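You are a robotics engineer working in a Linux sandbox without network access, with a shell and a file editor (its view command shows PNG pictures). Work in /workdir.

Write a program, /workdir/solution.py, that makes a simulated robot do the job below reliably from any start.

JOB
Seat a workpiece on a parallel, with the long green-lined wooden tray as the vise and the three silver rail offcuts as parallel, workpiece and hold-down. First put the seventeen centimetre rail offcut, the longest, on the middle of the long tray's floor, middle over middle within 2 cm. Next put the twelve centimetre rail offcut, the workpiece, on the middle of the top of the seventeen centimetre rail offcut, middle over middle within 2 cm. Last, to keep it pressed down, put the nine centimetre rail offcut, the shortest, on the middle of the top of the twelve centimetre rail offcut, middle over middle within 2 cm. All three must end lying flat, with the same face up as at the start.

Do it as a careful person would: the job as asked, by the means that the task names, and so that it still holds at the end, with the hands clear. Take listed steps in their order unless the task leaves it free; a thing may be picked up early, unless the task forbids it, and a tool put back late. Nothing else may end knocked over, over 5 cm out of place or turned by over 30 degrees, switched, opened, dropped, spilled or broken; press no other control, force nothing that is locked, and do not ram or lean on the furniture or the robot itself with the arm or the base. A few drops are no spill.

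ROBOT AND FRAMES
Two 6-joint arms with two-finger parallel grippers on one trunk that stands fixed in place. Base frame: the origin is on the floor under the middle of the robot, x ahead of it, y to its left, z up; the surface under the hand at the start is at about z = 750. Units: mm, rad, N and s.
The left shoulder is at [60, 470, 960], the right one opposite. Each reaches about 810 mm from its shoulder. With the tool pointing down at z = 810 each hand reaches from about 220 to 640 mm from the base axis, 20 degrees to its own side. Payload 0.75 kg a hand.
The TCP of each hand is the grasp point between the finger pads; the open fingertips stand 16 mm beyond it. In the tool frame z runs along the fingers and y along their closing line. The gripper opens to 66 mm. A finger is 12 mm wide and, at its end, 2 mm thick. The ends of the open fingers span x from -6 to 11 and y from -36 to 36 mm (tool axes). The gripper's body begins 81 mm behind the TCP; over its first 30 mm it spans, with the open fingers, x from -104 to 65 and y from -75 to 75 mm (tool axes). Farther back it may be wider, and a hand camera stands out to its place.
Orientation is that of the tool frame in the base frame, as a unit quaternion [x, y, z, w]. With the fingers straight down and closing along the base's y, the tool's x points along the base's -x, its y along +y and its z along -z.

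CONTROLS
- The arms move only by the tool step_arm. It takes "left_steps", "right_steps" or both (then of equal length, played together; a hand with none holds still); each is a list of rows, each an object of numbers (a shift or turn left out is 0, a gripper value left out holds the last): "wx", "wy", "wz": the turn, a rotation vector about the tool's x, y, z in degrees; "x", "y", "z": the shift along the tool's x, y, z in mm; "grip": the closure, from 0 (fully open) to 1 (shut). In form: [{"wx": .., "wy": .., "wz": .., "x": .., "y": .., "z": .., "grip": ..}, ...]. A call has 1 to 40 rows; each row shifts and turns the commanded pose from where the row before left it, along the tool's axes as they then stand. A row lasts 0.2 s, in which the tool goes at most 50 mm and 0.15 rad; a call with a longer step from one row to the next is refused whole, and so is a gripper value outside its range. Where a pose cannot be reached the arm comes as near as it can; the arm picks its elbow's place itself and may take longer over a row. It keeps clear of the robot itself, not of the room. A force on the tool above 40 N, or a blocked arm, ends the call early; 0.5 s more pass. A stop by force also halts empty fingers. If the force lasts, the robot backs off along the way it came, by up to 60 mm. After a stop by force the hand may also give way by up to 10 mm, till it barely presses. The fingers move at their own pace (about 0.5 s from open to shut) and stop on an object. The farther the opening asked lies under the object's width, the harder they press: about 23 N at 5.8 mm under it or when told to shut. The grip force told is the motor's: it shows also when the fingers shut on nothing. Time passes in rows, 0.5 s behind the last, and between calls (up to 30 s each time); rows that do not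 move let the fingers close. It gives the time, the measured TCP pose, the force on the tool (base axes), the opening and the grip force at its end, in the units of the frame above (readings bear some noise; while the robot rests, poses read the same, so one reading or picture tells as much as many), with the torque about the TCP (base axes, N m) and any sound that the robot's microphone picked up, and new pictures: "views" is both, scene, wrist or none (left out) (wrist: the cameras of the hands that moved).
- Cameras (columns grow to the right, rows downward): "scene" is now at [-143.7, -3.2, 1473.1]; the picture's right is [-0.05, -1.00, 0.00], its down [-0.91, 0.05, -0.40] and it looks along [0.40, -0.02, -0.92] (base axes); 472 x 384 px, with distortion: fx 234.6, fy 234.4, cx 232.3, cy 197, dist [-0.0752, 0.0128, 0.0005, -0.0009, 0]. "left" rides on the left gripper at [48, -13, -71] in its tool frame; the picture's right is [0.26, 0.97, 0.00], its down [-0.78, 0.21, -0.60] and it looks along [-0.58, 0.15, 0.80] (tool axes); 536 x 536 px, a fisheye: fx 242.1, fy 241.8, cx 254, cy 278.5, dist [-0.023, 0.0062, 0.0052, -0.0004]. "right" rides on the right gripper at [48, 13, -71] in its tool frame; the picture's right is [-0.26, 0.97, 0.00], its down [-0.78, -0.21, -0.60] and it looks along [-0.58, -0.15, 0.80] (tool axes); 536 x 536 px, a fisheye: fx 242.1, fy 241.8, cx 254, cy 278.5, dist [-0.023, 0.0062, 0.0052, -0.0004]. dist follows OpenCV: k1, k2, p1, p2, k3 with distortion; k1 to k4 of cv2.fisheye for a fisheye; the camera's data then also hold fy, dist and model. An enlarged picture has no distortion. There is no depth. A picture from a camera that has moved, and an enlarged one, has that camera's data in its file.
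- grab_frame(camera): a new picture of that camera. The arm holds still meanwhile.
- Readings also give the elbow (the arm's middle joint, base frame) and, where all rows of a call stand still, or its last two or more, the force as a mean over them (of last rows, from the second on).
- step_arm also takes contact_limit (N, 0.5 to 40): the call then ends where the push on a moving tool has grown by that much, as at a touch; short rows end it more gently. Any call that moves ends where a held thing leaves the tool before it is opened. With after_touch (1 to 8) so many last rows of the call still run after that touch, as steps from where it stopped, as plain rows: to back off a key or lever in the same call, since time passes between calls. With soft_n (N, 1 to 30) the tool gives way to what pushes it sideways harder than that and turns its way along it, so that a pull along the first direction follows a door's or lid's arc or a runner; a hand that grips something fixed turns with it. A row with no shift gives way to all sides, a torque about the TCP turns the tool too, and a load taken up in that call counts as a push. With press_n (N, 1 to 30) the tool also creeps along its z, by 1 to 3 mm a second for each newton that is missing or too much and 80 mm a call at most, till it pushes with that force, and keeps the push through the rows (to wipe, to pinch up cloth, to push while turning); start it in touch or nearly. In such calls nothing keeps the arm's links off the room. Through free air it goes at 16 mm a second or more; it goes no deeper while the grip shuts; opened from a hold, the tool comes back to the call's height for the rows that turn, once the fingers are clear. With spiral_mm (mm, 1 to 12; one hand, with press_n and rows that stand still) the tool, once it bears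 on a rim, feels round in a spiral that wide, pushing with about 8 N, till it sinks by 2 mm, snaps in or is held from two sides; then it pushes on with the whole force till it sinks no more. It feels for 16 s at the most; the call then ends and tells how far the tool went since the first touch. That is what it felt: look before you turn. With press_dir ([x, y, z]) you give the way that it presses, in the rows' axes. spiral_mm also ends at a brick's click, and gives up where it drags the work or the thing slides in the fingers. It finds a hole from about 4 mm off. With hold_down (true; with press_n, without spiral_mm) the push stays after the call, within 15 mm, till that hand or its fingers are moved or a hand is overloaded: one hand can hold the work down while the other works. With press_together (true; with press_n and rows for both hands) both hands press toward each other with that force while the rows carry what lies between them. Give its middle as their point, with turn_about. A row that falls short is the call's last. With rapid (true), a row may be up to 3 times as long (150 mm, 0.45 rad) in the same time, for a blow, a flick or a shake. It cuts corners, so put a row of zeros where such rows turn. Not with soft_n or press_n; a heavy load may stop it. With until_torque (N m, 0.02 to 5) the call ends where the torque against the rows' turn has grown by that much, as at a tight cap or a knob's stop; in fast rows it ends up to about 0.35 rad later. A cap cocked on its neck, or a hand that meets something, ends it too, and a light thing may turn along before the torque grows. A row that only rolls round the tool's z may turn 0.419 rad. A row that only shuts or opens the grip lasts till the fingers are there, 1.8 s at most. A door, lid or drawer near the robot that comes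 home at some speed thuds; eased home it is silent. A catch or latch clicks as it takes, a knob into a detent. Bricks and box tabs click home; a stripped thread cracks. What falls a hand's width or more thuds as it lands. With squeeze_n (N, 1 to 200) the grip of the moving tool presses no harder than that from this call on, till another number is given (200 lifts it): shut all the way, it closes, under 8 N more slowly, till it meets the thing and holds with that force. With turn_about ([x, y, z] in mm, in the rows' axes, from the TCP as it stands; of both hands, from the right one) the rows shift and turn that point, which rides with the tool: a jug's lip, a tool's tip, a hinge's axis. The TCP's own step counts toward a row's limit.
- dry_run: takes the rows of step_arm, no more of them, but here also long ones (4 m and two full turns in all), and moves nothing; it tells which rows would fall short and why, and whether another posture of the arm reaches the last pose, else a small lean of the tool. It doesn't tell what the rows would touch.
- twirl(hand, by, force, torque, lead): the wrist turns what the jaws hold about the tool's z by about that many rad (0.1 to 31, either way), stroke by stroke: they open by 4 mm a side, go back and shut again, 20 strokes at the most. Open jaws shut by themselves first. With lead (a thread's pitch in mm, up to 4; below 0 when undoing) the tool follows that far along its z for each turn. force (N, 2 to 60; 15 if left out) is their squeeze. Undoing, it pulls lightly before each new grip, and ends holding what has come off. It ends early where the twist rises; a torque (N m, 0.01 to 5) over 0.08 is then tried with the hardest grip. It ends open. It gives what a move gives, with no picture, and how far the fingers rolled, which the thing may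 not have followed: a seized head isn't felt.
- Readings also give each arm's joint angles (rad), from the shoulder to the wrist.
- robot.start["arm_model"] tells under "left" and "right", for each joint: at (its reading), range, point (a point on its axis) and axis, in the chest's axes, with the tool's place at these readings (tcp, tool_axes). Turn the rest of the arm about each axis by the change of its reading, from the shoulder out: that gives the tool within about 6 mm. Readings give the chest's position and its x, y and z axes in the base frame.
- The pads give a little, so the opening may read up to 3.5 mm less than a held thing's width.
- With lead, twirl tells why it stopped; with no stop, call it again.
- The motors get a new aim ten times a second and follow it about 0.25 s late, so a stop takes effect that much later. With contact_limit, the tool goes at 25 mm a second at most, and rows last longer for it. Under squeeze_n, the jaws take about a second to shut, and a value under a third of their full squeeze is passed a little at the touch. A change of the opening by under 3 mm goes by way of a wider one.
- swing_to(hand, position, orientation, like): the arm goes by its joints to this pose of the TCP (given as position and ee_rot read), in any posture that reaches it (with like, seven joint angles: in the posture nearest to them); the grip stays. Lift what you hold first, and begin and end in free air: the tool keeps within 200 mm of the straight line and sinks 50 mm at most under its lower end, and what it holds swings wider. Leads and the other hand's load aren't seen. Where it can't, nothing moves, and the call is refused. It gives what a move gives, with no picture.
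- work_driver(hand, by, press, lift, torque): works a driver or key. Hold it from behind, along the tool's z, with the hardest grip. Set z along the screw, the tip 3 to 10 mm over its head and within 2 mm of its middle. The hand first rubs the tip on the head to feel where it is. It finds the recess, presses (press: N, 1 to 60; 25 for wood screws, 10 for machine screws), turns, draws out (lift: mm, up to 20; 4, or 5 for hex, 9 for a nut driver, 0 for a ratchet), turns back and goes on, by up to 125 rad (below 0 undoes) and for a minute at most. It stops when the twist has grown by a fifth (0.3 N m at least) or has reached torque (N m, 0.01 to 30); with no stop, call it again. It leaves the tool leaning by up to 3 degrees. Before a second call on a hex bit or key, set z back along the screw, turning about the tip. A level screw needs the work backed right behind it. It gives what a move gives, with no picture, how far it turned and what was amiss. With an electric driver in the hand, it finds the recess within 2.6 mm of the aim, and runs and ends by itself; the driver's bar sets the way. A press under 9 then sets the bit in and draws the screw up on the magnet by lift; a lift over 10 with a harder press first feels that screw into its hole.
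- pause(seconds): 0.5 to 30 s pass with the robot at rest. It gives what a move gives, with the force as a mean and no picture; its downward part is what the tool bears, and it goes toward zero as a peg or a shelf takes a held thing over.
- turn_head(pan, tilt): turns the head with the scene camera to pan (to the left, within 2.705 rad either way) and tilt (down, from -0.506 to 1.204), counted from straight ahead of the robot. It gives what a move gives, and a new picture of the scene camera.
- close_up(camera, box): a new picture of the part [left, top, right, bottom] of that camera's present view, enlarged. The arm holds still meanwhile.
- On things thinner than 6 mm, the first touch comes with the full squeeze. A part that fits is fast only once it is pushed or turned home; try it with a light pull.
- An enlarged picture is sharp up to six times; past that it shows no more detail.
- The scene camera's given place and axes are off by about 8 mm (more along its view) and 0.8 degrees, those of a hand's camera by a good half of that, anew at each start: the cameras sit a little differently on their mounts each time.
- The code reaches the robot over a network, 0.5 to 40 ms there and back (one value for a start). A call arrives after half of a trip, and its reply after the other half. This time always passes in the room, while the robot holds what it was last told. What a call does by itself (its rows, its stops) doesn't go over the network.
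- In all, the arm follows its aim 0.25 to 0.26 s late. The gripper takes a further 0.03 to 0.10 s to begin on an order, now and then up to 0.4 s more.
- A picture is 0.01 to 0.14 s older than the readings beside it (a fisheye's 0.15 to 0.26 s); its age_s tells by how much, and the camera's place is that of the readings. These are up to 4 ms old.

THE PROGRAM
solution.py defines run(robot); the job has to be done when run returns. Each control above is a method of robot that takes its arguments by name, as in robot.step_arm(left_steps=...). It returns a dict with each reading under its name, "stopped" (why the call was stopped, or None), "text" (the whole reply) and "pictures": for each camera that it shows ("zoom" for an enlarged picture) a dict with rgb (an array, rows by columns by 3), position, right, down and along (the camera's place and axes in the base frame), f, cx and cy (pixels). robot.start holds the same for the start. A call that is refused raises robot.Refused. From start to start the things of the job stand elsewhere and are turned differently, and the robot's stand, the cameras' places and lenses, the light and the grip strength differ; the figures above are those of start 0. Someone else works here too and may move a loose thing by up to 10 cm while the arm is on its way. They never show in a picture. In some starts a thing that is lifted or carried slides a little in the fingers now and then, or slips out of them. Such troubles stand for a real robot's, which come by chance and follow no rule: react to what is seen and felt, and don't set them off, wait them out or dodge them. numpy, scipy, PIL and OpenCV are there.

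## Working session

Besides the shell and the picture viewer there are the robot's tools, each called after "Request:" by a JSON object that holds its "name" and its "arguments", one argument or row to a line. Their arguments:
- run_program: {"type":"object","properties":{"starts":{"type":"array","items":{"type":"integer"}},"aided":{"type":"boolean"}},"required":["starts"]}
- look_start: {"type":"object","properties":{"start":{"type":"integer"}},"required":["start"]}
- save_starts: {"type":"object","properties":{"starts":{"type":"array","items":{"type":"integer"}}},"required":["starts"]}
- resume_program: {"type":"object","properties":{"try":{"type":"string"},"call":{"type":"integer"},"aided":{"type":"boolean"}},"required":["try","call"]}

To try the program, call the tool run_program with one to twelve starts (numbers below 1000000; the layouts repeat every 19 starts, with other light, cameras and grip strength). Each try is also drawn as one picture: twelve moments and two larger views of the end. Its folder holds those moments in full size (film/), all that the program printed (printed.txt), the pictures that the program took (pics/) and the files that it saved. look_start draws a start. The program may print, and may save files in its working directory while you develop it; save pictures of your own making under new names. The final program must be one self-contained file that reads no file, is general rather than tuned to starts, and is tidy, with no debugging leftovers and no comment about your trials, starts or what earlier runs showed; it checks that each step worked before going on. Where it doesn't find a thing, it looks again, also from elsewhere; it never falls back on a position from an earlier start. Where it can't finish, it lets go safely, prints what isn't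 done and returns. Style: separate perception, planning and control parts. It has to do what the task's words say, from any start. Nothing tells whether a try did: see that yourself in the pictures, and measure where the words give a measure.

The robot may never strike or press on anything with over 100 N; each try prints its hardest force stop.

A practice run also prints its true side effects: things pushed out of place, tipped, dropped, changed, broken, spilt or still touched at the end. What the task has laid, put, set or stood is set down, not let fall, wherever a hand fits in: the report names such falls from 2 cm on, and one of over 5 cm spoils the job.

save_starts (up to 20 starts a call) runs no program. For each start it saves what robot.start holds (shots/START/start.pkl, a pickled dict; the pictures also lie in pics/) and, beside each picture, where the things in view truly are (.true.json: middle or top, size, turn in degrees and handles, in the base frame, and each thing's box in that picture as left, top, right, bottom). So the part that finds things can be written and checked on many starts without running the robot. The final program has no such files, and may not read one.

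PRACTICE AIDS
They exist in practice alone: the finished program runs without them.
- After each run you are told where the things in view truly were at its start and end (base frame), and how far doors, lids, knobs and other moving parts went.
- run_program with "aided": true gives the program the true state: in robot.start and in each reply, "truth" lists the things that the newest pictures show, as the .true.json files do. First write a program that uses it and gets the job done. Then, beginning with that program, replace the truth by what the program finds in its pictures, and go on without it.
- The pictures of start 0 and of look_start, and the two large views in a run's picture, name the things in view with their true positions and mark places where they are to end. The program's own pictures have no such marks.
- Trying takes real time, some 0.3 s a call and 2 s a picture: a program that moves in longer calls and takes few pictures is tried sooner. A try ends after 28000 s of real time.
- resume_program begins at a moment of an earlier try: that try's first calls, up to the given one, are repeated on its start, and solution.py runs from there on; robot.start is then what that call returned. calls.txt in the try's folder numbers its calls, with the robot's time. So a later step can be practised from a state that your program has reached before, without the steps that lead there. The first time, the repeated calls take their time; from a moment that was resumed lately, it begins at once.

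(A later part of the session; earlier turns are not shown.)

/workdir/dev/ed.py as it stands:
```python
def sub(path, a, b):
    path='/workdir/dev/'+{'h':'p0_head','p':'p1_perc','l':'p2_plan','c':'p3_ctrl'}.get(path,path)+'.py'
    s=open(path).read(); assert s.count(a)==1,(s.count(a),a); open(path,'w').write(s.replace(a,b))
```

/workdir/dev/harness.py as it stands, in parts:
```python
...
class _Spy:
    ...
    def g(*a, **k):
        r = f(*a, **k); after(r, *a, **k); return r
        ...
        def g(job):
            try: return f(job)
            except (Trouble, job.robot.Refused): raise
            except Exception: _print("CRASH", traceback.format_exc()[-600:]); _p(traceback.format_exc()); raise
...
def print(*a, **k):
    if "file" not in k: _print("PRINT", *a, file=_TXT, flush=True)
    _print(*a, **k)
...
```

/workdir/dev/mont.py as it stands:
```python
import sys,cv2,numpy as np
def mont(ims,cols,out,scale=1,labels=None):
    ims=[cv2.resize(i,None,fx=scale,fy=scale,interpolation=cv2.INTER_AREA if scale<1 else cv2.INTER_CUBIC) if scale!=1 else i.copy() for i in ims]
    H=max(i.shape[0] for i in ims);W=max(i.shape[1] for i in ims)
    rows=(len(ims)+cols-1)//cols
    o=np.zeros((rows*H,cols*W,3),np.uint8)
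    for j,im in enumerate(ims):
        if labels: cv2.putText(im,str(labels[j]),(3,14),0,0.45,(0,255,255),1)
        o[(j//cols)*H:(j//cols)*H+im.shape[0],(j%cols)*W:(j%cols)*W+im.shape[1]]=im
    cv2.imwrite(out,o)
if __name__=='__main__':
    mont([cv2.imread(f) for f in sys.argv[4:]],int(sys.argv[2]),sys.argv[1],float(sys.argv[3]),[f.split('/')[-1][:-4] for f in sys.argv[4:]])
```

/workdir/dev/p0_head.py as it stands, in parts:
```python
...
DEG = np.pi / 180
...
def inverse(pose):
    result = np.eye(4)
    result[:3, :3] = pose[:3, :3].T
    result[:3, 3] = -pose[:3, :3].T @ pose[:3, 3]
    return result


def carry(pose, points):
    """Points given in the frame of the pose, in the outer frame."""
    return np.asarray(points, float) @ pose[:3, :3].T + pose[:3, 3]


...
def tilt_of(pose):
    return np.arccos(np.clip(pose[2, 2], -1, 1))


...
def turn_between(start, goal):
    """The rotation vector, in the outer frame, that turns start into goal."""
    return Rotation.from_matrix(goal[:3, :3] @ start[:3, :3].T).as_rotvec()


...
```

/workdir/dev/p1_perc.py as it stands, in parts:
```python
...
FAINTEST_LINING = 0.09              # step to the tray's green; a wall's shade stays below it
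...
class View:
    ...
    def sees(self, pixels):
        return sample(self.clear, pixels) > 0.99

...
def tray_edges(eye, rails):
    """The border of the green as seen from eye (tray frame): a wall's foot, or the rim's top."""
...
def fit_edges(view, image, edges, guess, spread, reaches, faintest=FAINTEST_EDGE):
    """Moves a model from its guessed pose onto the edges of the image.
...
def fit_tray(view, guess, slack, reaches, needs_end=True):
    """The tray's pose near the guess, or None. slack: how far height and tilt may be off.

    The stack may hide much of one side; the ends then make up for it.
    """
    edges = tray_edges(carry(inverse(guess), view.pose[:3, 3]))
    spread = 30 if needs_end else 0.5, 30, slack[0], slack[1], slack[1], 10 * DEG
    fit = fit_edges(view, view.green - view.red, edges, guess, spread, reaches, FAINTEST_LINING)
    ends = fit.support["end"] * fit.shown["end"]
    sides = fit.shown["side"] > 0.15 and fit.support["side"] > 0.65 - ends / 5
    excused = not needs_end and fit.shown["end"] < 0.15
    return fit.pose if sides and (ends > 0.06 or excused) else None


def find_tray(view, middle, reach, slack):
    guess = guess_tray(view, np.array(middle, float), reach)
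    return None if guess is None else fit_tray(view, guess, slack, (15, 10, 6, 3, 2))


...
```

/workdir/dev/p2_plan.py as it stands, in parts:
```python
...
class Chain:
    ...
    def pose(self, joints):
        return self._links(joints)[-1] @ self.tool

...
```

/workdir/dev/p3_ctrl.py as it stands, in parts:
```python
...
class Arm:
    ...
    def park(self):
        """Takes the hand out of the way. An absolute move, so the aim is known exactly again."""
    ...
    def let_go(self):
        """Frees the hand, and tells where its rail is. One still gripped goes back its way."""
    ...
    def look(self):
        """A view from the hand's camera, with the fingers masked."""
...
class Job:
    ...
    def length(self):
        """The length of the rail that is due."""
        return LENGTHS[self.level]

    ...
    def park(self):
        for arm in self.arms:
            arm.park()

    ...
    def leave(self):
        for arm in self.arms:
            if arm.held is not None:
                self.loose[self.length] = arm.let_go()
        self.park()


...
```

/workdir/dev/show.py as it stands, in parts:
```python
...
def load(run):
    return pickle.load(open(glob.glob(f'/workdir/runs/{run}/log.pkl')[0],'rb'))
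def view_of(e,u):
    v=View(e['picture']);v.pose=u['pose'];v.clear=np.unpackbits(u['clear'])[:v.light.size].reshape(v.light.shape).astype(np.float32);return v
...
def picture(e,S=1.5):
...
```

View /workdir/dev/a.png

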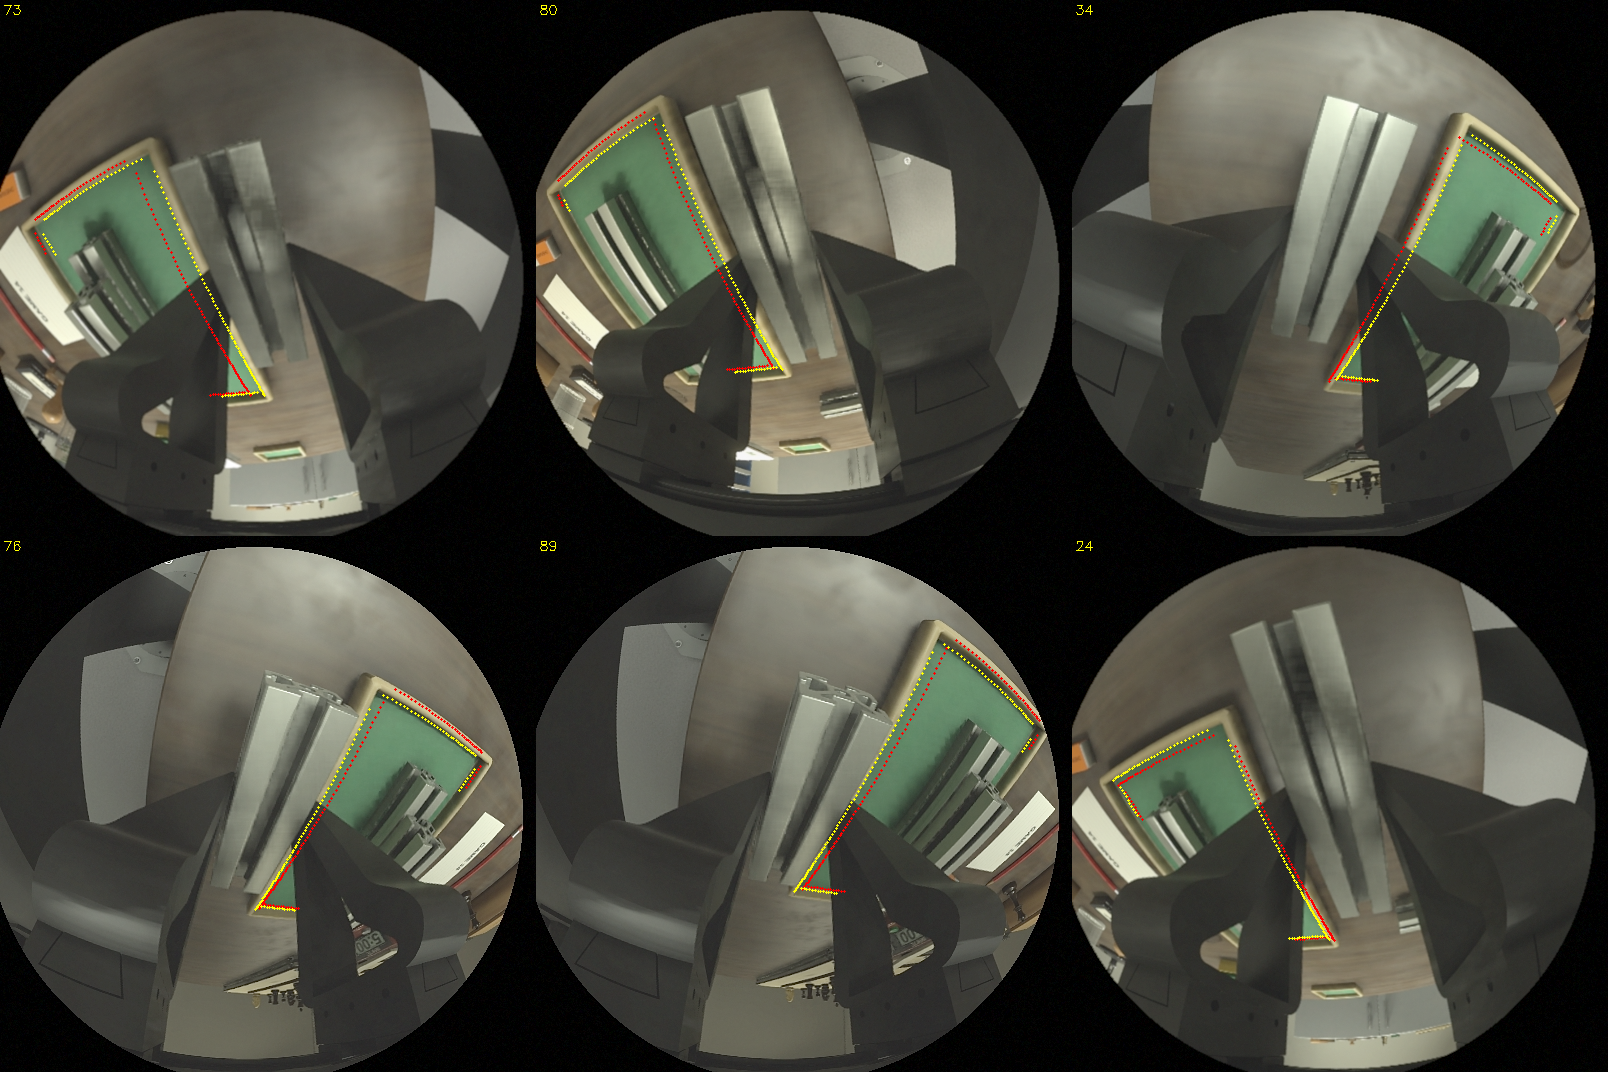

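```bash
cd /workdir/dev; cat > t26.py <<'E'
from show import *
O=pickle.load(open('/tmp/t24.pkl','rb'))
def s(g,ft): return f"d{(inverse(g)@ft.pose)[:3,3]} t{np.degrees(tilt_of(ft.pose)):.1f} si{ft.support['side']:.2f}/{ft.shown['side']:.2f} en{ft.support['end']:.2f}/{ft.shown['end']:.2f}"
cache={};H=[]
for o in O:
    if o[2] not in('relay','hover'): continue
    if o[0] not in cache: cache={o[0]:load(o[0])}
    e=cache[o[0]][o[1]];u=[u for u in e['uses'] if u['kind']=='tray'][0];v=view_of(e,u);g=u['guess']
    eye=carry(inverse(g),v.pose[:3,3])
    def F(r,a,z,t): return fit_edges(v,v.green-v.red,tray_edges(eye,r),g,(a,30,z,t*DEG,t*DEG,10*DEG),(10,6,3,2),FAINTEST_LINING)
    if o[2]=='relay':
        a,b=F(0,30,8,3),F(o[3],30,8,3)
        if np.linalg.norm(a.pose[:3,3]-b.pose[:3,3])>1: print(o[0],o[1],s(g,a),'|',s(g,b))
    else:
        a,b=F(0,.5,3,.7),F(0,30,3,.7)
        H.append((b.shown['end'],(inverse(g)@b.pose)[0,3],(inverse(g)@a.pose)[0,3],(inverse(a.pose)@b.pose)[2,3],np.degrees(np.linalg.norm(turn_between(a.pose,b.pose))),a.support['end'],b.support['end']))
H=np.array(H);np.set_printoptions(precision=2)
for lo,hi in((-1,0),(0,.1),(.1,.3),(.3,1)):
    h=H[(H[:,0]>lo)&(H[:,0]<=hi)];print(lo,hi,len(h),'along free',np.percentile(abs(h[:,1]),[50,90,100]),'fixed',np.percentile(abs(h[:,2]),[50,90,100]),'dz',np.percentile(abs(h[:,3]),[50,90,100]),'dtilt',np.percentile(h[:,4],[50,90,100]),'sup',h[:,5].min(),h[:,6].min())
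print('end support of accepted fits',[ (o[0],o[1],o[2],round(o[4][0]['su']['end'],2),round(o[4][0]['sh']['end'],2)) for o in O if o[5] and o[2]!='relay' and o[4][0]['sh']['end']>.1 and o[4][0]['su']['end']<.8])
E
python t26.py | sed 's/np.float64//g'
```

```text
-1 0 41 along free [ 0.07  0.76 15.33] fixed [0.   0.   0.01] dz [0.01 0.02 0.37] dtilt [0.01 0.02 0.18] sup 0.0 0.0
0 0.1 55 along free [ 0.88  2.07 17.68] fixed [0.03 0.07 0.1 ] dz [0.04 0.11 0.53] dtilt [0.08 0.21 0.53] sup 0.0 0.0
0.1 0.3 25 along free [0.72 1.81 4.45] fixed [0.06 0.12 0.44] dz [0.03 0.15 0.16] dtilt [0.09 0.26 0.28] sup 0.0 0.0
0.3 1 13 along free [0.15 0.57 1.83] fixed [0.09 0.34 0.46] dz [0.02 0.03 1.07] dtilt [0.05 0.13 0.59] sup 0.3125 0.34375
end support of accepted fits [('020_start20', 29, 'free', (0.79), (0.88)), ('020_start20', 47, 'free', (0.76), (0.86)), ('020_start21', 20, 'free', (0.73), (0.58)), ('020_start21', 28, 'free', (0.77), (1.0)), ('020_start21', 36, 'free', (0.78), (0.91)), ('020_start21', 96, 'free', (0.76), (0.98)), ('020_start24', 12, 'free', (0.74), (0.66)), ('020_start24', 28, 'free', (0.75), (0.89)), ('020_start24', 46, 'free', (0.76), (0.92)), ('020_start35', 110, 'free', (0.77), (0.81)), ('022_start13', 19, 'free', (0.78), (0.5)), ('022_start15', 45, 'free', (0.77), (0.88)), ('022_start15', 46, 'free', (0.77), (0.88)), ('022_start15', 56, 'free', (0.73), (0.81)), ('022_start15', 57, 'free', (0.76), (0.86)), ('022_start15', 68, 'free', (0.73), (0.81)), ('022_start15', 69, 'free', (0.77), (0.88)), ('022_start22', 34, 'free', (0.74), (0.84)), ('022_start23', 39, 'free', (0.78), (0.86)), ('022_start25', 33, 'free', (0.8), (0.84)), ('024_start13', 40, 'free', (0.68), (0.64)), ('024_start21', 21, 'free', (0.76), (0.86)), ('024_start21', 41, 'free', (0.78), (0.98)),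 ('024_start26', 23, 'free', (0.71), (0.55)), ('024_start27', 33, 'free', (0.75), (0.86)), ('024_start28', 46, 'free', (0.53), (0.5)), ('025_start38', 42, 'free', (0.8), (0.77)), ('025_start40', 23, 'free', (0.79), (0.98)), ('025_start40', 36, 'free', (0.27), (1.0)), ('025_start40', 49, 'free', (0.12), (0.92)), ('025_start40', 122, 'free', (0.79), (0.95)), ('025_start45', 28, 'free', (0.77), (0.69)), ('025_start45', 35, 'free', (0.78), (1.0)), ('025_start47', 34, 'free', (0.77), (0.97))]
```

```bash
cd /workdir/dev; cp old/v8/p[0-3]_*.py .; cat > /tmp/e.py <<'E'
from ed import sub
sub('p','''    The stack may hide much of one side; the ends then make up for it.
    """
    edges = tray_edges(carry(inverse(guess), view.pose[:3, 3]))
    spread = 30 if needs_end else 0.5, 30, slack[0], slack[1], slack[1], 10 * DEG
    fit = fit_edges(view, view.green - view.red, edges, guess, spread, reaches, FAINTEST_LINING)
    ends = fit.support["end"] * fit.shown["end"]
    sides = fit.shown["side"] > 0.15 and fit.support["side"] > 0.65 - ends / 5
    excused = not needs_end and fit.shown["end"] < 0.15
    return fit.pose if sides and (ends > 0.06 or excused) else None
''','''    The stack may hide much of one side; the ends then make up for it. Where no end is needed
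    and they are hardly in view, the tray keeps its place along its length.
    """
    edges = tray_edges(carry(inverse(guess), view.pose[:3, 3]))
    in_view = view.sees(edges.in_view(view, guess)[0])
    endless = not needs_end and in_view[edges.group == "end"].mean() < 0.3
    spread = 0.5 if endless else 30, 30, slack[0], slack[1], slack[1], 10 * DEG
    fit = fit_edges(view, view.green - view.red, edges, guess, spread, reaches, FAINTEST_LINING)
    ends = fit.support["end"] * fit.shown["end"]
    sides = fit.shown["side"] > 0.15 and fit.support["side"] > 0.65 - ends / 5
    return fit.pose if sides and (endless or ends > 0.06 and fit.support["end"] > 0.45) else None
''')
E
PYTHONPATH=. python /tmp/e.py
cat > t27.py <<'E'
from show import *
O=pickle.load(open('/tmp/t24.pkl','rb'))
_fe=fit_edges;last={}
def fit_edges(*a,**k):
    last['f']=_fe(*a,**k);return last['f']
import show; show.fit_edges=fit_edges
def s(g,ft): return f"d{(inverse(g)@ft.pose)[:3,3]} t{np.degrees(tilt_of(ft.pose)):.1f} si{ft.support['side']:.2f}/{ft.shown['side']:.2f} en{ft.support['end']:.2f}/{ft.shown['end']:.2f}"
cache={};ims=[];N=[]
for o in O:
    if o[0] not in cache: cache={o[0]:load(o[0])}
    e=cache[o[0]][o[1]];u=[u for u in e['uses'] if u['kind']=='tray'][0];v=view_of(e,u);g=u['guess']
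    r=fit_tray(v,g,(3,.7*DEG) if o[2]=='hover' else (8,3*DEG),(10,6,3,2),o[2] in('free','held'))
    if (r is None)==o[5] or r is not None and (tilt_of(r)>3*DEG or abs(r[2,3]-755)>7) or o[2]=='hover' and last['f'].shown['end']>.25 and last['f'].support['end']<.7:
        t=s(g,last['f']);extra=''
        if r is None and o[2]!='hover':
            q=find_tray(v,g[:2,3],240,(8,3*DEG));extra='global '+('None' if q is None else s(g,last['f']))
        print(o[0],o[1],o[2],'was',o[5],'now',r is not None,t,extra)
        if o[2]=='hover': ims.append(picture(e,1));N.append(o[1])
if ims: mont(ims,3,'/workdir/dev/a.png',1,N)
E
python t27.py
```

```text
020_start21 73 relay was False now True d[ 4.  11.2  1.5] t1.8 si0.79/0.56 en1.00/0.62 
020_start35 5 free was True now True d[  7.  -19.2   2.5] t3.4 si1.00/1.00 en1.00/0.67 
022_start15 89 hover was False now False d[ 1.8 -1.  -0.1] t0.3 si0.53/0.58 en0.34/0.50 
022_start25 53 relay was False now True d[-10.    1.4  -1.7] t0.4 si0.97/0.54 en1.00/0.62 
022_start35 5 free was True now True d[  7.4 -18.9   2.7] t3.5 si1.00/1.00 en1.00/0.66 
022_start35 23 hover was False now True d[0.  1.1 4.4] t0.4 si0.94/0.49 en0.00/0.20 
024_start27 4 free was True now True d[-3.5 10.8  5.2] t3.1 si1.00/0.94 en1.00/0.81 
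024_start27 12 hover was False now True d[-0.  -0.   0.7] t0.7 si0.96/0.48 en0.00/0.20 
024_start27 23 free was True now True d[-10.5   9.1  -0.3] t3.5 si1.00/1.00 en1.00/0.92 
024_start28 4 free was True now True d[-9.9  1.4  8.4] t3.4 si1.00/1.00 en1.00/0.81 
024_start28 18 hover was False now True d[-0.  -3.2  2.8] t0.2 si0.97/0.52 en0.00/0.22 
024_start30 14 free was True now True d[-2.  -3.5 -7.8] t2.2 si1.00/0.97 en1.00/0.98 
025_start40 36 free was True now False d[ -3.3  -4.7 -15.3] t1.5 si0.98/1.00 en0.27/1.00 global d[-15.3  -2.2  -9.2] t2.4 si0.94/1.00 en0.50/1.00
025_start40 47 relay was True now True d[-5.4  6.4  2.7] t5.1 si0.94/0.38 en1.00/0.70 
025_start40 49 free was True now False d[ -5.8 -12.5  -6.3] t6.5 si0.90/1.00 en0.12/0.92 global d[-34.9 -12.6  -5.7] t6.1 si0.93/0.97 en0.64/0.78
025_start44 4 free was True now True d[ 5.3  7.5 -7.3] t1.7 si1.00/0.94 en1.00/0.91 
025_start44 27 free was True now True d[-4.3  8.   8.2] t2.2 si1.00/0.99 en1.00/0.94 
025_start44 89 relay was False now True d[-5.3  3.5 -3.5] t0.5 si0.54/0.38 en1.00/0.61 
025_start46 4 free was True now True d[  5.6 -10.3  -3.8] t3.2 si1.00/1.00 en1.00/0.84 
025_start47 4 free was True now True d[ 0.3 -1.9 -3.7] t3.6 si1.00/0.97 en1.00/0.83 
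025_start47 26 free was True now True d[  3.4   0.9 -11.8] t1.4 si1.00/0.99 en1.00/0.98 
025_start48 26 free was True now True d[-16.8  17.7  17. ] t7.4 si0.99/0.92 en1.00/0.77 
025_start49 27 free was True now True d[ 4.2 -0.7  0. ] t4.3 si1.00/0.99 en1.00/0.91 
```

```bash
cd /workdir; grep -E '^  #(11|12|13) |PRINT' runs/024_start27/trace.txt | cut -c1-150; grep -E '^  #(17|18|19) ' runs/024_start28/trace.txt | cut -c1-150;  grep -E '^  #(88|89|90) ' runs/022_start15/trace.txt | cut -c1-150; python dev/show.py 024_start27 1 11 12
```

```text
  #11 trackH 170 [343.8 -47.2 803.2] h-82.3 p0.9 d [-0.  -0.3  1.1] si0.96/0.5 sl1.00/0.9 fr1.00/0.6 ba0.00/0.0 true [351.0, -57.0, 805.0] 8.0 TILT1
  #11 tray None si0.96/0.50 en0.00/0.16 true [353.0, -62.0, 758.0] -174.0
  #11 tray None si1.00/0.49 en1.00/0.03 true [353.0, -62.0, 758.0] -174.0
  #12 trackH 170 [340.3 -22.9 813.3] h-82.5 p0.7 d [0.1 0.2 0.7] si0.96/0.5 sl1.00/0.9 fr0.80/0.6 ba0.00/0.0 true [348.0, -33.0, 813.0] 7.0
  #12 tray None si0.97/0.48 en0.00/0.20 true [353.0, -62.0, 758.0] -174.0
  #12 tray [344.9 -54.  755. ] h96.0 p0.0 tilt [-3.6 -2.3] rise -6.6 si1.00/0.51 en1.00/0.20 true [353.0, -62.0, 758.0] -174.0
  #13 trackH 170 [345.3 -55.7 776.9] h-84.2 p-0.6 d [-0.   0.2 -0.6] si1.00/0.5 sl1.00/0.9 fr0.80/0.6 ba0.00/0.0 true [352.0, -66.0, 778.0] 6.0 TILT2
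  #13 tray [347.  -53.7 755. ] h95.5 p0.0 tilt [-3.6 -2.2] rise -6.3 si1.00/0.40 en1.00/0.08 true [353.0, -62.0, 758.0] -174.0
PRINT The three rails are stacked in the middle of the tray.
  #17 trackH 170 [437.4 -29.7 803.7] h-92.4 p0.0 d [ 0.  -0.2  0.4] si1.00/0.5 sl1.00/0.9 fr1.00/0.6 ba0.00/0.0 true [439.0, -37.0, 802.0] 0.0 TILT1
  #17 tray None si0.97/0.53 en0.00/0.05 true [444.0, -42.0, 758.0] -1.0
  #17 tray None si1.00/0.53 en1.00/0.02 true [444.0, -42.0, 758.0] -1.0
  #18 trackH 170 [436.8  -4.3 811.9] h-92.2 p0.1 d [ 0.   0.4 -2.4] si1.00/0.5 sl0.99/0.9 fr1.00/0.6 ba0.00/0.0 true [438.0, -12.0, 810.0] 0.0 TILT1
  #18 tray None si0.97/0.52 en0.00/0.22 true [444.0, -42.0, 758.0] -1.0
  #18 tray [441.1 -35.6 755. ] h87.1 p0.0 tilt [-3.2 -1.9] rise -12.3 si1.00/0.56 en1.00/0.22 true [444.0, -42.0, 758.0] -1.0
  #19 trackH 170 [440.9 -36.6 778.2] h-93.2 p-0.0 d [ 0.  -0.5 -0.2] si1.00/0.5 sl1.00/0.9 fr1.00/0.8 ba0.00/0.0 true [442.0, -44.0, 780.0] 0.0 TILT1
  #19 tray [442.8 -35.7 755. ] h86.4 p0.0 tilt [-3.3 -1.7] rise -11.7 si1.00/0.40 en1.00/0.08 true [444.0, -42.0, 758.0] -1.0
  #88 trackH 120 [382.9  -0.3 815.3] h88.1 p-5.0 d [ 0.3 -0.1 -0.7] si1.00/0.5 sl0.98/1.0 fr0.50/0.8 ba1.00/1.0 true [383.0, -11.0, 794.0] -4.0 TILT6
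  #88 tray None si0.49/0.59 en1.00/0.52 true [383.0, 17.0, 758.0] -6.0
  #88 tray None si0.49/0.59 en1.00/0.52 true [383.0, 17.0, 758.0] -6.0
  #89 trackH 120 [380.6 -23.1 824. ] h87.7 p-0.2 d [0. 0. 0.] si1.00/0.5 sl0.98/1.0 fr1.00/0.6 ba1.00/1.0 true [381.0, -34.0, 803.0] -5.0 TILT7
  #89 tray None si0.52/0.55 en1.00/0.50 true [383.0, 17.0, 758.0] -6.0
  #89 tray None si0.52/0.55 en1.00/0.50 true [383.0, 17.0, 758.0] -6.0
```

View /workdir/dev/a.png

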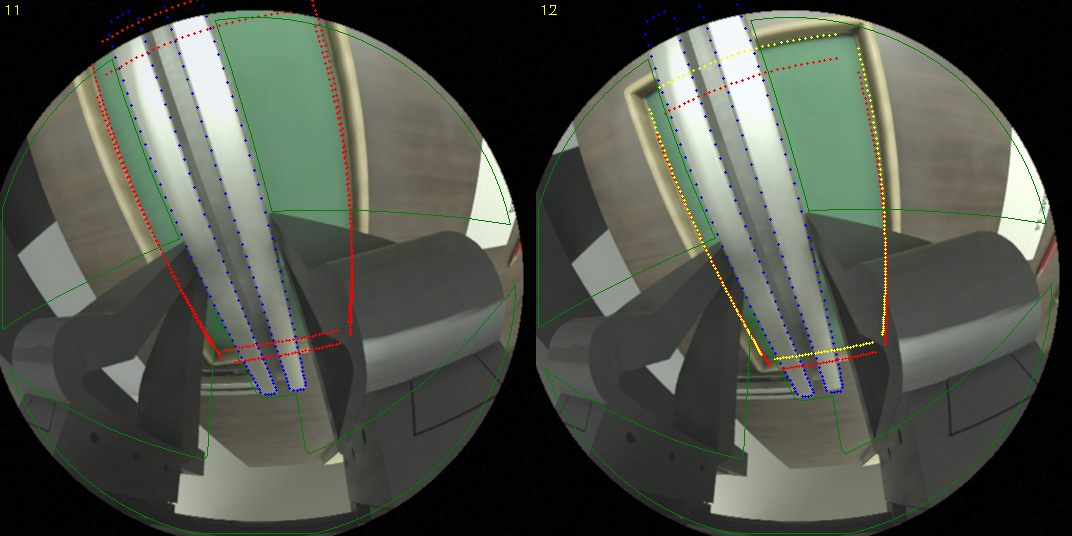

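```bash
cd /workdir/dev; cat > /tmp/e.py <<'E'
from ed import sub
sub('c','''        self.mount, self.tilt, self.rise = np.eye(4), np.eye(4), 0.0
        self.fingers_seen = False
''','''        self.forget()
''')
sub('c','''    def _note(self, reply):
''','''    def forget(self):
        """Drops the corrections that the camera gave."""
        self.mount, self.tilt, self.rise = np.eye(4), np.eye(4), 0.0
        self.fingers_seen = False

    def _note(self, reply):
''')
sub('c','''    def leave(self):
        for arm in self.arms:
            if arm.held is not None:
                self.loose[self.length] = arm.let_go()
        self.park()
''','''    def leave(self):
        """Frees the hands and takes them clear. Any further work begins with a fresh look."""
        for arm in self.arms:
            if arm.held is not None:
                self.loose[self.length] = arm.let_go()
        self.tray_seen_by = None
        for arm in self.arms:
            arm.park()
            arm.forget()
''')
E
PYTHONPATH=. python /tmp/e.py; cd ..; ls runs/025_start38/film; cat runs/025_start38/film/200_left.json | head -c 700; echo; ls runs/025_start38/pics | head; for s in 38 39 41 44 45 47; do tail -1 runs/025_start$s/calls.txt; done
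```

```text
00_0s.png
01_15s.png
02_43s.png
03_62s.png
04_82s.png
05_102s.png
06_131s.png
07_158s.png
08_188s.png
09_223s.png
10_280s.png
11_311s.png

000_left.json
000_left.png
000_right.json
000_right.png
000_scene.json
000_scene.png
006_scene.json
006_scene.png
007_zoom.json
007_zoom.png
170 311.3 s step_arm
151 248.3 s step_arm
242 415.5 s step_arm
393 667.7 s step_arm
171 277.2 s step_arm
154 252.3 s step_armcat: runs/025_start38/film/200_left.json: No such file or directory
```

```bash
cd /workdir; cat > dev/tiltcheck.py <<'E'
def run(robot):
    reply = robot.grab_frame(camera="scene")
    for thing in reply["truth"]:
        if "rail" in thing["name"]:
            print("CHECK", thing["name"].split()[0], thing.get("centre"), "yaw", thing.get("yaw"), "tilt", thing.get("tilt"))
E
cp dev/tiltcheck.py solution.py
```

```text
(no output)
```

Request:
{"name": "resume_program", "arguments": {
  "try": "025_start38",
  "call": 170,
  "aided": true
}}

```text
start 38: the program ran to its end; ended at 311 s after 1 calls; force stops 0; side effects: none; picture: runs/026_start38/film.png
truly, at the start (base frame, mm): seventeen centimetre rail offcut middle [246.0, 83.0, 763.0], turned 0.0 degrees; capture tray top [373.0, -53.0, 755.0], turned 3.0 degrees; twelve centimetre rail offcut middle [285.0, -267.0, 763.0], turned -90.0 degrees; nine centimetre rail offcut middle [333.0, 343.0, 763.0], turned -90.0 degrees; capture tray middle [373.0, -53.0, 758.0], turned 3.0 degrees; eraser middle [515.0, -135.0, 756.0], turned -15.0 degrees; clock minutes button middle [521.0, -209.0, 771.0], slid to -0.0 (shut 0.0, open 3.0); sponge middle [550.0, 265.0, 766.0]; clock start button middle [521.0, -248.0, 771.0], slid to -0.0 (shut 0.0, open 3.0); clock rocker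 middle [569.0, -270.0, 813.0], turned to -6.0 degrees (shut -6.0, open 6.0); score card middle [560.0, -40.0, 750.0], turned -86.0 degrees; clock reset button middle [521.0, -287.0, 771.0], slid to -0.0 (shut 0.0, open 3.0); weighing tray middle [430.0, 420.0, 758.0], turned -90.0 degrees; kitchen scale tare button middle [564.0, 365.0, 769.0], slid to -0.0 (shut 0.0, open 2.0); chess clock middle [563.0, -270.0, 779.0], turned -90.0 degrees; clock power switch middle [521.0, -335.0, 772.0], slid to 14.0 (shut 0.0, open 14.0)
truly, at the end (base frame, mm): seventeen centimetre rail offcut middle [373.0, -54.0, 768.0], turned 3.0 degrees; capture tray top [373.0, -53.0, 755.0], turned 3.0 degrees; twelve centimetre rail offcut middle [376.0, -54.0, 793.0], turned 0.0 degrees; nine centimetre rail offcut middle [378.0, -55.0, 818.0], turned -1.0 degrees; weighing tray middle [430.0, 420.0, 758.0], turned -90.0 degrees; clock power switch middle [521.0, -335.0, 772.0], slid to 14.0 (shut 0.0, open 14.0); clock reset button middle [521.0, -287.0, 771.0], slid to -0.0 (shut 0.0, open 3.0); clock rocker middle [569.0, -270.0, 813.0], turned to -6.0 degrees (shut -6.0, open 6.0); kitchen scale tare button middle [564.0, 365.0, 769.0], slid to -0.0 (shut 0.0, open 2.0); clock start button middle [521.0, -248.0, 771.0], slid to -0.0 (shut 0.0, open 3.0); sponge middle [550.0, 265.0, 766.0]; clock minutes button middle [521.0, -209.0, 771.0], slid to -0.0 (shut 0.0, open 3.0); chess clock middle [563.0, -270.0, 779.0], turned -90.0 degrees; black king middle [608.0, -563.0, 834.0], turned -96.0 degrees; battery lid middle [610.0, -270.0, 778.0], turned to -0.0 degrees (shut 0.0, open 88.0); kitchen scale middle [650.0, 420.0, 759.0], turned -90.0 degrees
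truly, parts that move: clock minutes button slides from 0 (shut) to 3 (open) mm: -0 at the start, -0 to -0 on the way, -0 at the end; clock start button slides from 0 (shut) to 3 (open) mm: -0 at the start, -0 to -0 on the way, -0 at the end; clock rocker turns from -6 (shut) to 6 (open) degrees: -6 at the start, -6 to -6 on the way, -6 at the end; clock reset button slides from 0 (shut) to 3 (open) mm: -0 at the start, -0 to -0 on the way, -0 at the end; kitchen scale tare button slides from 0 (shut) to 2 (open) mm: -0 at the start, -0 to -0 on the way, -0 at the end; clock power switch slides from 0 (shut) to 14 (open) mm: 14 at the start, 14 to 14 on the way, 14 at the end; battery lid turns from 0 (shut) to 88 (open) degrees: -0 at the start, -0 to -0 on the way, -0 at the end
CHECK seventeen [373.0, -54.0, 768.0] yaw 3.0 tilt 0
CHECK twelve [376.0, -54.0, 793.0] yaw 0.0 tilt 0
CHECK nine [378.0, -55.0, 818.0] yaw -1.0 tilt 0
```

Request:
{"name": "resume_program", "arguments": {
  "try": "025_start39",
  "call": 151,
  "aided": true
}}

```text
start 39: the program ran to its end; ended at 248 s after 1 calls; force stops 0; side effects: none; picture: runs/027_start39/film.png
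truly, at the start (base frame, mm): seventeen centimetre rail offcut middle [243.0, -123.0, 763.0], turned 0.0 degrees; capture tray top [333.0, -27.0, 755.0], turned -180.0 degrees; twelve centimetre rail offcut middle [384.0, -399.0, 763.0], turned -90.0 degrees; nine centimetre rail offcut middle [405.0, 224.0, 763.0], turned -90.0 degrees; clock rocker middle [569.0, -320.0, 813.0], turned to -6.0 degrees (shut -6.0, open 6.0); clock start button middle [521.0, -298.0, 771.0], slid to -0.0 (shut 0.0, open 3.0); clock reset button middle [521.0, -337.0, 771.0], slid to -0.0 (shut 0.0, open 3.0); clock minutes button middle [521.0, -259.0, 771.0], slid to -0.0 (shut 0.0, open 3.0); clock power switch middle [521.0, -385.0, 772.0], slid to 14.0 (shut 0.0, open 14.0); capture tray middle [333.0, -27.0, 758.0], turned -180.0 degrees; chess clock middle [563.0, -320.0, 779.0], turned -90.0 degrees; eraser middle [515.0, -185.0, 756.0], turned -15.0 degrees; battery lid middle [610.0, -320.0, 778.0], turned to -0.0 degrees (shut 0.0, open 88.0); battery lid catch middle [616.0, -358.0, 781.0], slid to 0.0 (shut 0.0, open 9.0); score card middle [560.0, -90.0, 750.0], turned -86.0 degrees; sponge middle [550.0, 215.0, 766.0]
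truly, at the end (base frame, mm): seventeen centimetre rail offcut middle [336.0, -25.0, 768.0], turned 1.0 degrees; capture tray top [335.0, -26.0, 755.0], turned -179.0 degrees; twelve centimetre rail offcut middle [336.0, -25.0, 793.0], turned 1.0 degrees; nine centimetre rail offcut middle [334.0, -25.0, 818.0], turned -178.0 degrees; weighing tray middle [430.0, 370.0, 758.0], turned -90.0 degrees; clock power switch middle [521.0, -385.0, 772.0], slid to 14.0 (shut 0.0, open 14.0); clock reset button middle [521.0, -337.0, 771.0], slid to -0.0 (shut 0.0, open 3.0); clock rocker middle [569.0, -320.0, 813.0], turned to -6.0 degrees (shut -6.0, open 6.0); clock start button middle [521.0, -298.0, 771.0], slid to -0.0 (shut 0.0, open 3.0); clock minutes button middle [521.0, -259.0, 771.0], slid to -0.0 (shut 0.0, open 3.0); chess clock middle [563.0, -320.0, 779.0], turned -90.0 degrees; battery lid middle [610.0, -320.0, 778.0], turned to -0.0 degrees (shut 0.0, open 88.0); sponge middle [550.0, 215.0, 766.0]; eraser middle [515.0, -185.0, 756.0], turned -15.0 degrees; black king middle [608.0, -613.0, 834.0], turned -96.0 degrees; kitchen scale middle [650.0, 370.0, 759.0], turned -90.0 degrees
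truly, parts that move: clock rocker turns from -6 (shut) to 6 (open) degrees: -6 at the start, -6 to -6 on the way, -6 at the end; clock start button slides from 0 (shut) to 3 (open) mm: -0 at the start, -0 to -0 on the way, -0 at the end; clock reset button slides from 0 (shut) to 3 (open) mm: -0 at the start, -0 to -0 on the way, -0 at the end; clock minutes button slides from 0 (shut) to 3 (open) mm: -0 at the start, -0 to -0 on the way, -0 at the end; clock power switch slides from 0 (shut) to 14 (open) mm: 14 at the start, 14 to 14 on the way, 14 at the end; battery lid turns from 0 (shut) to 88 (open) degrees: -0 at the start, -0 to -0 on the way, -0 at the end; battery lid catch slides from 0 (shut) to 9 (open) mm: 0 at the start, 0 to 0 on the way, 0 at the end; ink pad lid turns from 0 (shut) to 130 (open) degrees: -0 at the start, -0 to -0 on the way, -0 at the end
CHECK seventeen [336.0, -25.0, 768.0] yaw 1.0 tilt 0
CHECK twelve [336.0, -25.0, 793.0] yaw 1.0 tilt 0
CHECK nine [334.0, -25.0, 818.0] yaw -178.0 tilt 0
```

Request:
{"name": "resume_program", "arguments": {
  "try": "025_start41",
  "call": 242,
  "aided": true
}}

```text
start 41: the program ran to its end; ended at 416 s after 1 calls; force stops 0; side effects: none; picture: runs/028_start41/film.png
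truly, at the start (base frame, mm): seventeen centimetre rail offcut middle [253.0, 27.0, 763.0], turned 0.0 degrees; capture tray top [376.0, -114.0, 755.0], turned -6.0 degrees; twelve centimetre rail offcut middle [263.0, -292.0, 763.0], turned -90.0 degrees; nine centimetre rail offcut middle [412.0, 327.0, 763.0], turned -90.0 degrees; capture tray middle [376.0, -114.0, 758.0], turned -6.0 degrees; clock minutes button middle [521.0, -209.0, 771.0], slid to -0.0 (shut 0.0, open 3.0); eraser middle [515.0, -135.0, 756.0], turned -15.0 degrees; clock start button middle [521.0, -248.0, 771.0], slid to -0.0 (shut 0.0, open 3.0); clock rocker middle [569.0, -270.0, 813.0], turned to -6.0 degrees (shut -6.0, open 6.0); clock reset button middle [521.0, -287.0, 771.0], slid to -0.0 (shut 0.0, open 3.0); chess clock middle [563.0, -270.0, 779.0], turned -90.0 degrees; score card middle [560.0, -40.0, 750.0], turned -86.0 degrees; battery lid middle [610.0, -270.0, 778.0], turned to -0.0 degrees (shut 0.0, open 88.0); pencil middle [635.0, -40.0, 754.0], turned -96.0 degrees; sponge middle [550.0, 265.0, 766.0]
truly, at the end (base frame, mm): seventeen centimetre rail offcut middle [378.0, -112.0, 768.0], turned -6.0 degrees; capture tray top [376.0, -114.0, 755.0], turned -6.0 degrees; twelve centimetre rail offcut middle [379.0, -111.0, 793.0], turned -6.0 degrees; nine centimetre rail offcut middle [382.0, -108.0, 818.0], turned 174.0 degrees; weighing tray middle [430.0, 420.0, 758.0], turned -90.0 degrees; clock rocker middle [569.0, -270.0, 813.0], turned to -6.0 degrees (shut -6.0, open 6.0); sponge middle [550.0, 265.0, 766.0]; chess clock middle [563.0, -270.0, 779.0], turned -90.0 degrees; capture tray middle [376.0, -114.0, 758.0], turned -6.0 degrees; black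 king middle [608.0, -563.0, 834.0], turned -96.0 degrees; eraser middle [515.0, -135.0, 756.0], turned -15.0 degrees; black pawn middle [663.0, -512.0, 813.0], turned -90.0 degrees; kitchen scale middle [650.0, 420.0, 759.0], turned -90.0 degrees
truly, parts that move: clock minutes button slides from 0 (shut) to 3 (open) mm: -0 at the start, -0 to -0 on the way, -0 at the end; clock start button slides from 0 (shut) to 3 (open) mm: -0 at the start, -0 to -0 on the way, -0 at the end; clock rocker turns from -6 (shut) to 6 (open) degrees: -6 at the start, -6 to -6 on the way, -6 at the end; clock reset button slides from 0 (shut) to 3 (open) mm: -0 at the start, -0 to -0 on the way, -0 at the end; battery lid turns from 0 (shut) to 88 (open) degrees: -0 at the start, -0 to -0 on the way, -0 at the end; ink pad lid turns from 0 (shut) to 130 (open) degrees: -0 at the start, -0 to -0 on the way, -0 at the end
CHECK seventeen [378.0, -112.0, 768.0] yaw -6.0 tilt 0
CHECK twelve [379.0, -111.0, 793.0] yaw -6.0 tilt 0
CHECK nine [382.0, -108.0, 818.0] yaw 174.0 tilt 0
```

Request:
{"name": "resume_program", "arguments": {
  "try": "025_start44",
  "call": 393,
  "aided": true
}}

```text
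start 44: the program ran to its end; ended at 668 s after 1 calls; force stops 0; side effects: none; picture: runs/029_start44/film.png
truly, at the start (base frame, mm): seventeen centimetre rail offcut middle [283.0, -133.0, 763.0], turned 0.0 degrees; capture tray top [386.0, -120.0, 755.0], turned 5.0 degrees; twelve centimetre rail offcut middle [370.0, -307.0, 763.0], turned -90.0 degrees; nine centimetre rail offcut middle [378.0, 134.0, 763.0], turned -90.0 degrees; capture tray middle [386.0, -120.0, 758.0], turned 5.0 degrees; clock rocker middle [569.0, -320.0, 813.0], turned to -6.0 degrees (shut -6.0, open 6.0); score card middle [560.0, -90.0, 750.0], turned -86.0 degrees; clock reset button middle [521.0, -337.0, 771.0], slid to -0.0 (shut 0.0, open 3.0); sponge middle [550.0, 215.0, 766.0]; clock start button middle [521.0, -298.0, 771.0], slid to -0.0 (shut 0.0, open 3.0); chess clock middle [563.0, -320.0, 779.0], turned -90.0 degrees; clock minutes button middle [521.0, -259.0, 771.0], slid to -0.0 (shut 0.0, open 3.0); battery lid catch middle [616.0, -358.0, 781.0], slid to 0.0 (shut 0.0, open 9.0); rubber stamp middle [670.0, 40.0, 789.0], turned -80.0 degrees; battery lid middle [610.0, -320.0, 778.0], turned to -0.0 degrees (shut 0.0, open 88.0); eraser middle [515.0, -185.0, 756.0], turned -15.0 degrees
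truly, at the end (base frame, mm): seventeen centimetre rail offcut middle [388.0, -117.0, 768.0], turned 5.0 degrees; capture tray top [386.0, -120.0, 755.0], turned 5.0 degrees; twelve centimetre rail offcut middle [391.0, -116.0, 793.0], turned -174.0 degrees; nine centimetre rail offcut middle [393.0, -114.0, 818.0], turned 6.0 degrees; weighing tray middle [430.0, 370.0, 758.0], turned -90.0 degrees; clock reset button middle [521.0, -337.0, 771.0], slid to -0.0 (shut 0.0, open 3.0); clock rocker middle [569.0, -320.0, 813.0], turned to -6.0 degrees (shut -6.0, open 6.0); clock start button middle [521.0, -298.0, 771.0], slid to -0.0 (shut 0.0, open 3.0); clock minutes button middle [521.0, -259.0, 771.0], slid to -0.0 (shut 0.0, open 3.0); chess clock middle [563.0, -320.0, 779.0], turned -90.0 degrees; battery lid catch middle [616.0, -358.0, 781.0], slid to 0.0 (shut 0.0, open 9.0); capture tray middle [386.0, -120.0, 758.0], turned 5.0 degrees; battery lid middle [610.0, -320.0, 778.0], turned to -0.0 degrees (shut 0.0, open 88.0); sponge middle [550.0, 215.0, 766.0]; eraser middle [515.0, -185.0, 756.0], turned -15.0 degrees; kitchen scale middle [650.0, 370.0, 759.0], turned -90.0 degrees
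truly, parts that move: clock rocker turns from -6 (shut) to 6 (open) degrees: -6 at the start, -6 to -6 on the way, -6 at the end; clock reset button slides from 0 (shut) to 3 (open) mm: -0 at the start, -0 to -0 on the way, -0 at the end; clock start button slides from 0 (shut) to 3 (open) mm: -0 at the start, -0 to -0 on the way, -0 at the end; clock minutes button slides from 0 (shut) to 3 (open) mm: -0 at the start, -0 to -0 on the way, -0 at the end; battery lid catch slides from 0 (shut) to 9 (open) mm: 0 at the start, 0 to 0 on the way, 0 at the end; battery lid turns from 0 (shut) to 88 (open) degrees: -0 at the start, -0 to -0 on the way, -0 at the end; ink pad lid turns from 0 (shut) to 130 (open) degrees: -0 at the start, -0 to -0 on the way, -0 at the end
CHECK seventeen [388.0, -117.0, 768.0] yaw 5.0 tilt 0
CHECK twelve [391.0, -116.0, 793.0] yaw -174.0 tilt 0
CHECK nine [393.0, -114.0, 818.0] yaw 6.0 tilt 90
```

Request:
{"name": "resume_program", "arguments": {
  "try": "025_start45",
  "call": 171,
  "aided": true
}}

```text
start 45: the program ran to its end; ended at 277 s after 1 calls; force stops 0; side effects: none; picture: runs/030_start45/film.png
truly, at the start (base frame, mm): seventeen centimetre rail offcut middle [325.0, -51.0, 763.0], turned 0.0 degrees; capture tray top [422.0, 9.0, 755.0], turned 178.0 degrees; twelve centimetre rail offcut middle [473.0, -235.0, 763.0], turned -90.0 degrees; nine centimetre rail offcut middle [333.0, 233.0, 763.0], turned -90.0 degrees; clock minutes button middle [571.0, -159.0, 771.0], slid to -0.0 (shut 0.0, open 3.0); clock start button middle [571.0, -198.0, 771.0], slid to -0.0 (shut 0.0, open 3.0); clock reset button middle [571.0, -237.0, 771.0], slid to -0.0 (shut 0.0, open 3.0); capture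 tray middle [422.0, 9.0, 758.0], turned 178.0 degrees; clock rocker middle [619.0, -220.0, 813.0], turned to -6.0 degrees (shut -6.0, open 6.0); eraser middle [565.0, -85.0, 756.0], turned -15.0 degrees; chess clock middle [613.0, -220.0, 779.0], turned -90.0 degrees; score card middle [610.0, 10.0, 750.0], turned -86.0 degrees; sponge middle [600.0, 315.0, 766.0]; pencil middle [685.0, 10.0, 754.0], turned -96.0 degrees; weighing tray middle [480.0, 470.0, 758.0], turned -90.0 degrees
truly, at the end (base frame, mm): seventeen centimetre rail offcut middle [424.0, 9.0, 768.0], turned -2.0 degrees; capture tray top [422.0, 9.0, 755.0], turned 178.0 degrees; twelve centimetre rail offcut middle [425.0, 9.0, 793.0], turned -2.0 degrees; nine centimetre rail offcut middle [425.0, 7.0, 818.0], turned 178.0 degrees; weighing tray middle [480.0, 470.0, 758.0], turned -90.0 degrees; sponge middle [600.0, 315.0, 766.0]; clock rocker middle [619.0, -220.0, 813.0], turned to -6.0 degrees (shut -6.0, open 6.0); black king middle [658.0, -513.0, 834.0], turned -96.0 degrees; chess clock middle [613.0, -220.0, 779.0], turned -90.0 degrees
truly, parts that move: clock minutes button slides from 0 (shut) to 3 (open) mm: -0 at the start, -0 to -0 on the way, -0 at the end; clock start button slides from 0 (shut) to 3 (open) mm: -0 at the start, -0 to -0 on the way, -0 at the end; clock reset button slides from 0 (shut) to 3 (open) mm: -0 at the start, -0 to -0 on the way, -0 at the end; clock rocker turns from -6 (shut) to 6 (open) degrees: -6 at the start, -6 to -6 on the way, -6 at the end; kitchen scale tare button slides from 0 (shut) to 2 (open) mm: -0 at the start, -0 to -0 on the way, -0 at the end; ink pad lid turns from 0 (shut) to 130 (open) degrees: -0 at the start, -0 to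 -0 on the way, -0 at the end
CHECK seventeen [424.0, 9.0, 768.0] yaw -2.0 tilt 0
CHECK twelve [425.0, 9.0, 793.0] yaw -2.0 tilt 0
CHECK nine [425.0, 7.0, 818.0] yaw 178.0 tilt 0
```

Request:
{"name": "resume_program", "arguments": {
  "try": "025_start47",
  "call": 154,
  "aided": true
}}

```text
start 47: the program ran to its end; ended at 252 s after 1 calls; force stops 0; side effects: none; picture: runs/031_start47/film.png
truly, at the start (base frame, mm): seventeen centimetre rail offcut middle [229.0, -77.0, 763.0], turned 0.0 degrees; capture tray top [444.0, -42.0, 755.0], turned -1.0 degrees; twelve centimetre rail offcut middle [426.0, -291.0, 763.0], turned -90.0 degrees; nine centimetre rail offcut middle [321.0, 144.0, 763.0], turned -90.0 degrees; clock minutes button middle [521.0, -309.0, 771.0], slid to -0.0 (shut 0.0, open 3.0); clock start button middle [521.0, -348.0, 771.0], slid to -0.0 (shut 0.0, open 3.0); eraser middle [515.0, -235.0, 756.0], turned -15.0 degrees; clock reset button middle [521.0, -387.0, 771.0], slid to -0.0 (shut 0.0, open 3.0); clock rocker middle [569.0, -370.0, 813.0], turned to -6.0 degrees (shut -6.0, open 6.0); capture tray middle [444.0, -42.0, 758.0], turned -1.0 degrees; clock power switch middle [521.0, -435.0, 772.0], slid to 14.0 (shut 0.0, open 14.0); chess clock middle [563.0, -370.0, 779.0], turned -90.0 degrees; battery lid middle [610.0, -370.0, 778.0], turned to -0.0 degrees (shut 0.0, open 88.0); score card middle [560.0, -140.0, 750.0], turned -86.0 degrees; sponge middle [550.0, 165.0, 766.0]; pencil middle [635.0, -140.0, 754.0], turned -96.0 degrees
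truly, at the end (base frame, mm): seventeen centimetre rail offcut middle [446.0, -42.0, 768.0], turned 0.0 degrees; capture tray top [444.0, -42.0, 755.0], turned -1.0 degrees; twelve centimetre rail offcut middle [448.0, -41.0, 793.0], turned -1.0 degrees; nine centimetre rail offcut middle [446.0, -43.0, 818.0], turned 0.0 degrees; weighing tray middle [430.0, 320.0, 758.0], turned -90.0 degrees; clock reset button middle [521.0, -387.0, 771.0], slid to -0.0 (shut 0.0, open 3.0); clock power switch middle [521.0, -435.0, 772.0], slid to 14.0 (shut 0.0, open 14.0); clock start button middle [521.0, -348.0, 771.0], slid to -0.0 (shut 0.0, open 3.0); clock rocker middle [569.0, -370.0, 813.0], turned to -6.0 degrees (shut -6.0, open 6.0); clock minutes button middle [521.0, -309.0, 771.0], slid to -0.0 (shut 0.0, open 3.0); chess clock middle [563.0, -370.0, 779.0], turned -90.0 degrees; eraser middle [515.0, -235.0, 756.0], turned -15.0 degrees; battery lid middle [610.0, -370.0, 778.0], turned to -0.0 degrees (shut 0.0, open 88.0); sponge middle [550.0, 165.0, 766.0]; kitchen scale middle [650.0, 320.0, 759.0], turned -90.0 degrees
truly, parts that move: clock minutes button slides from 0 (shut) to 3 (open) mm: -0 at the start, -0 to -0 on the way, -0 at the end; clock start button slides from 0 (shut) to 3 (open) mm: -0 at the start, -0 to -0 on the way, -0 at the end; clock reset button slides from 0 (shut) to 3 (open) mm: -0 at the start, -0 to -0 on the way, -0 at the end; clock rocker turns from -6 (shut) to 6 (open) degrees: -6 at the start, -6 to -6 on the way, -6 at the end; clock power switch slides from 0 (shut) to 14 (open) mm: 14 at the start, 14 to 14 on the way, 14 at the end; battery lid turns from 0 (shut) to 88 (open) degrees: -0 at the start, -0 to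 -0 on the way, -0 at the end; ink pad lid turns from 0 (shut) to 130 (open) degrees: -0 at the start, -0 to -0 on the way, -0 at the end
CHECK seventeen [446.0, -42.0, 768.0] yaw 0.0 tilt 0
CHECK twelve [448.0, -41.0, 793.0] yaw -1.0 tilt 0
CHECK nine [446.0, -43.0, 818.0] yaw 0.0 tilt 0
```

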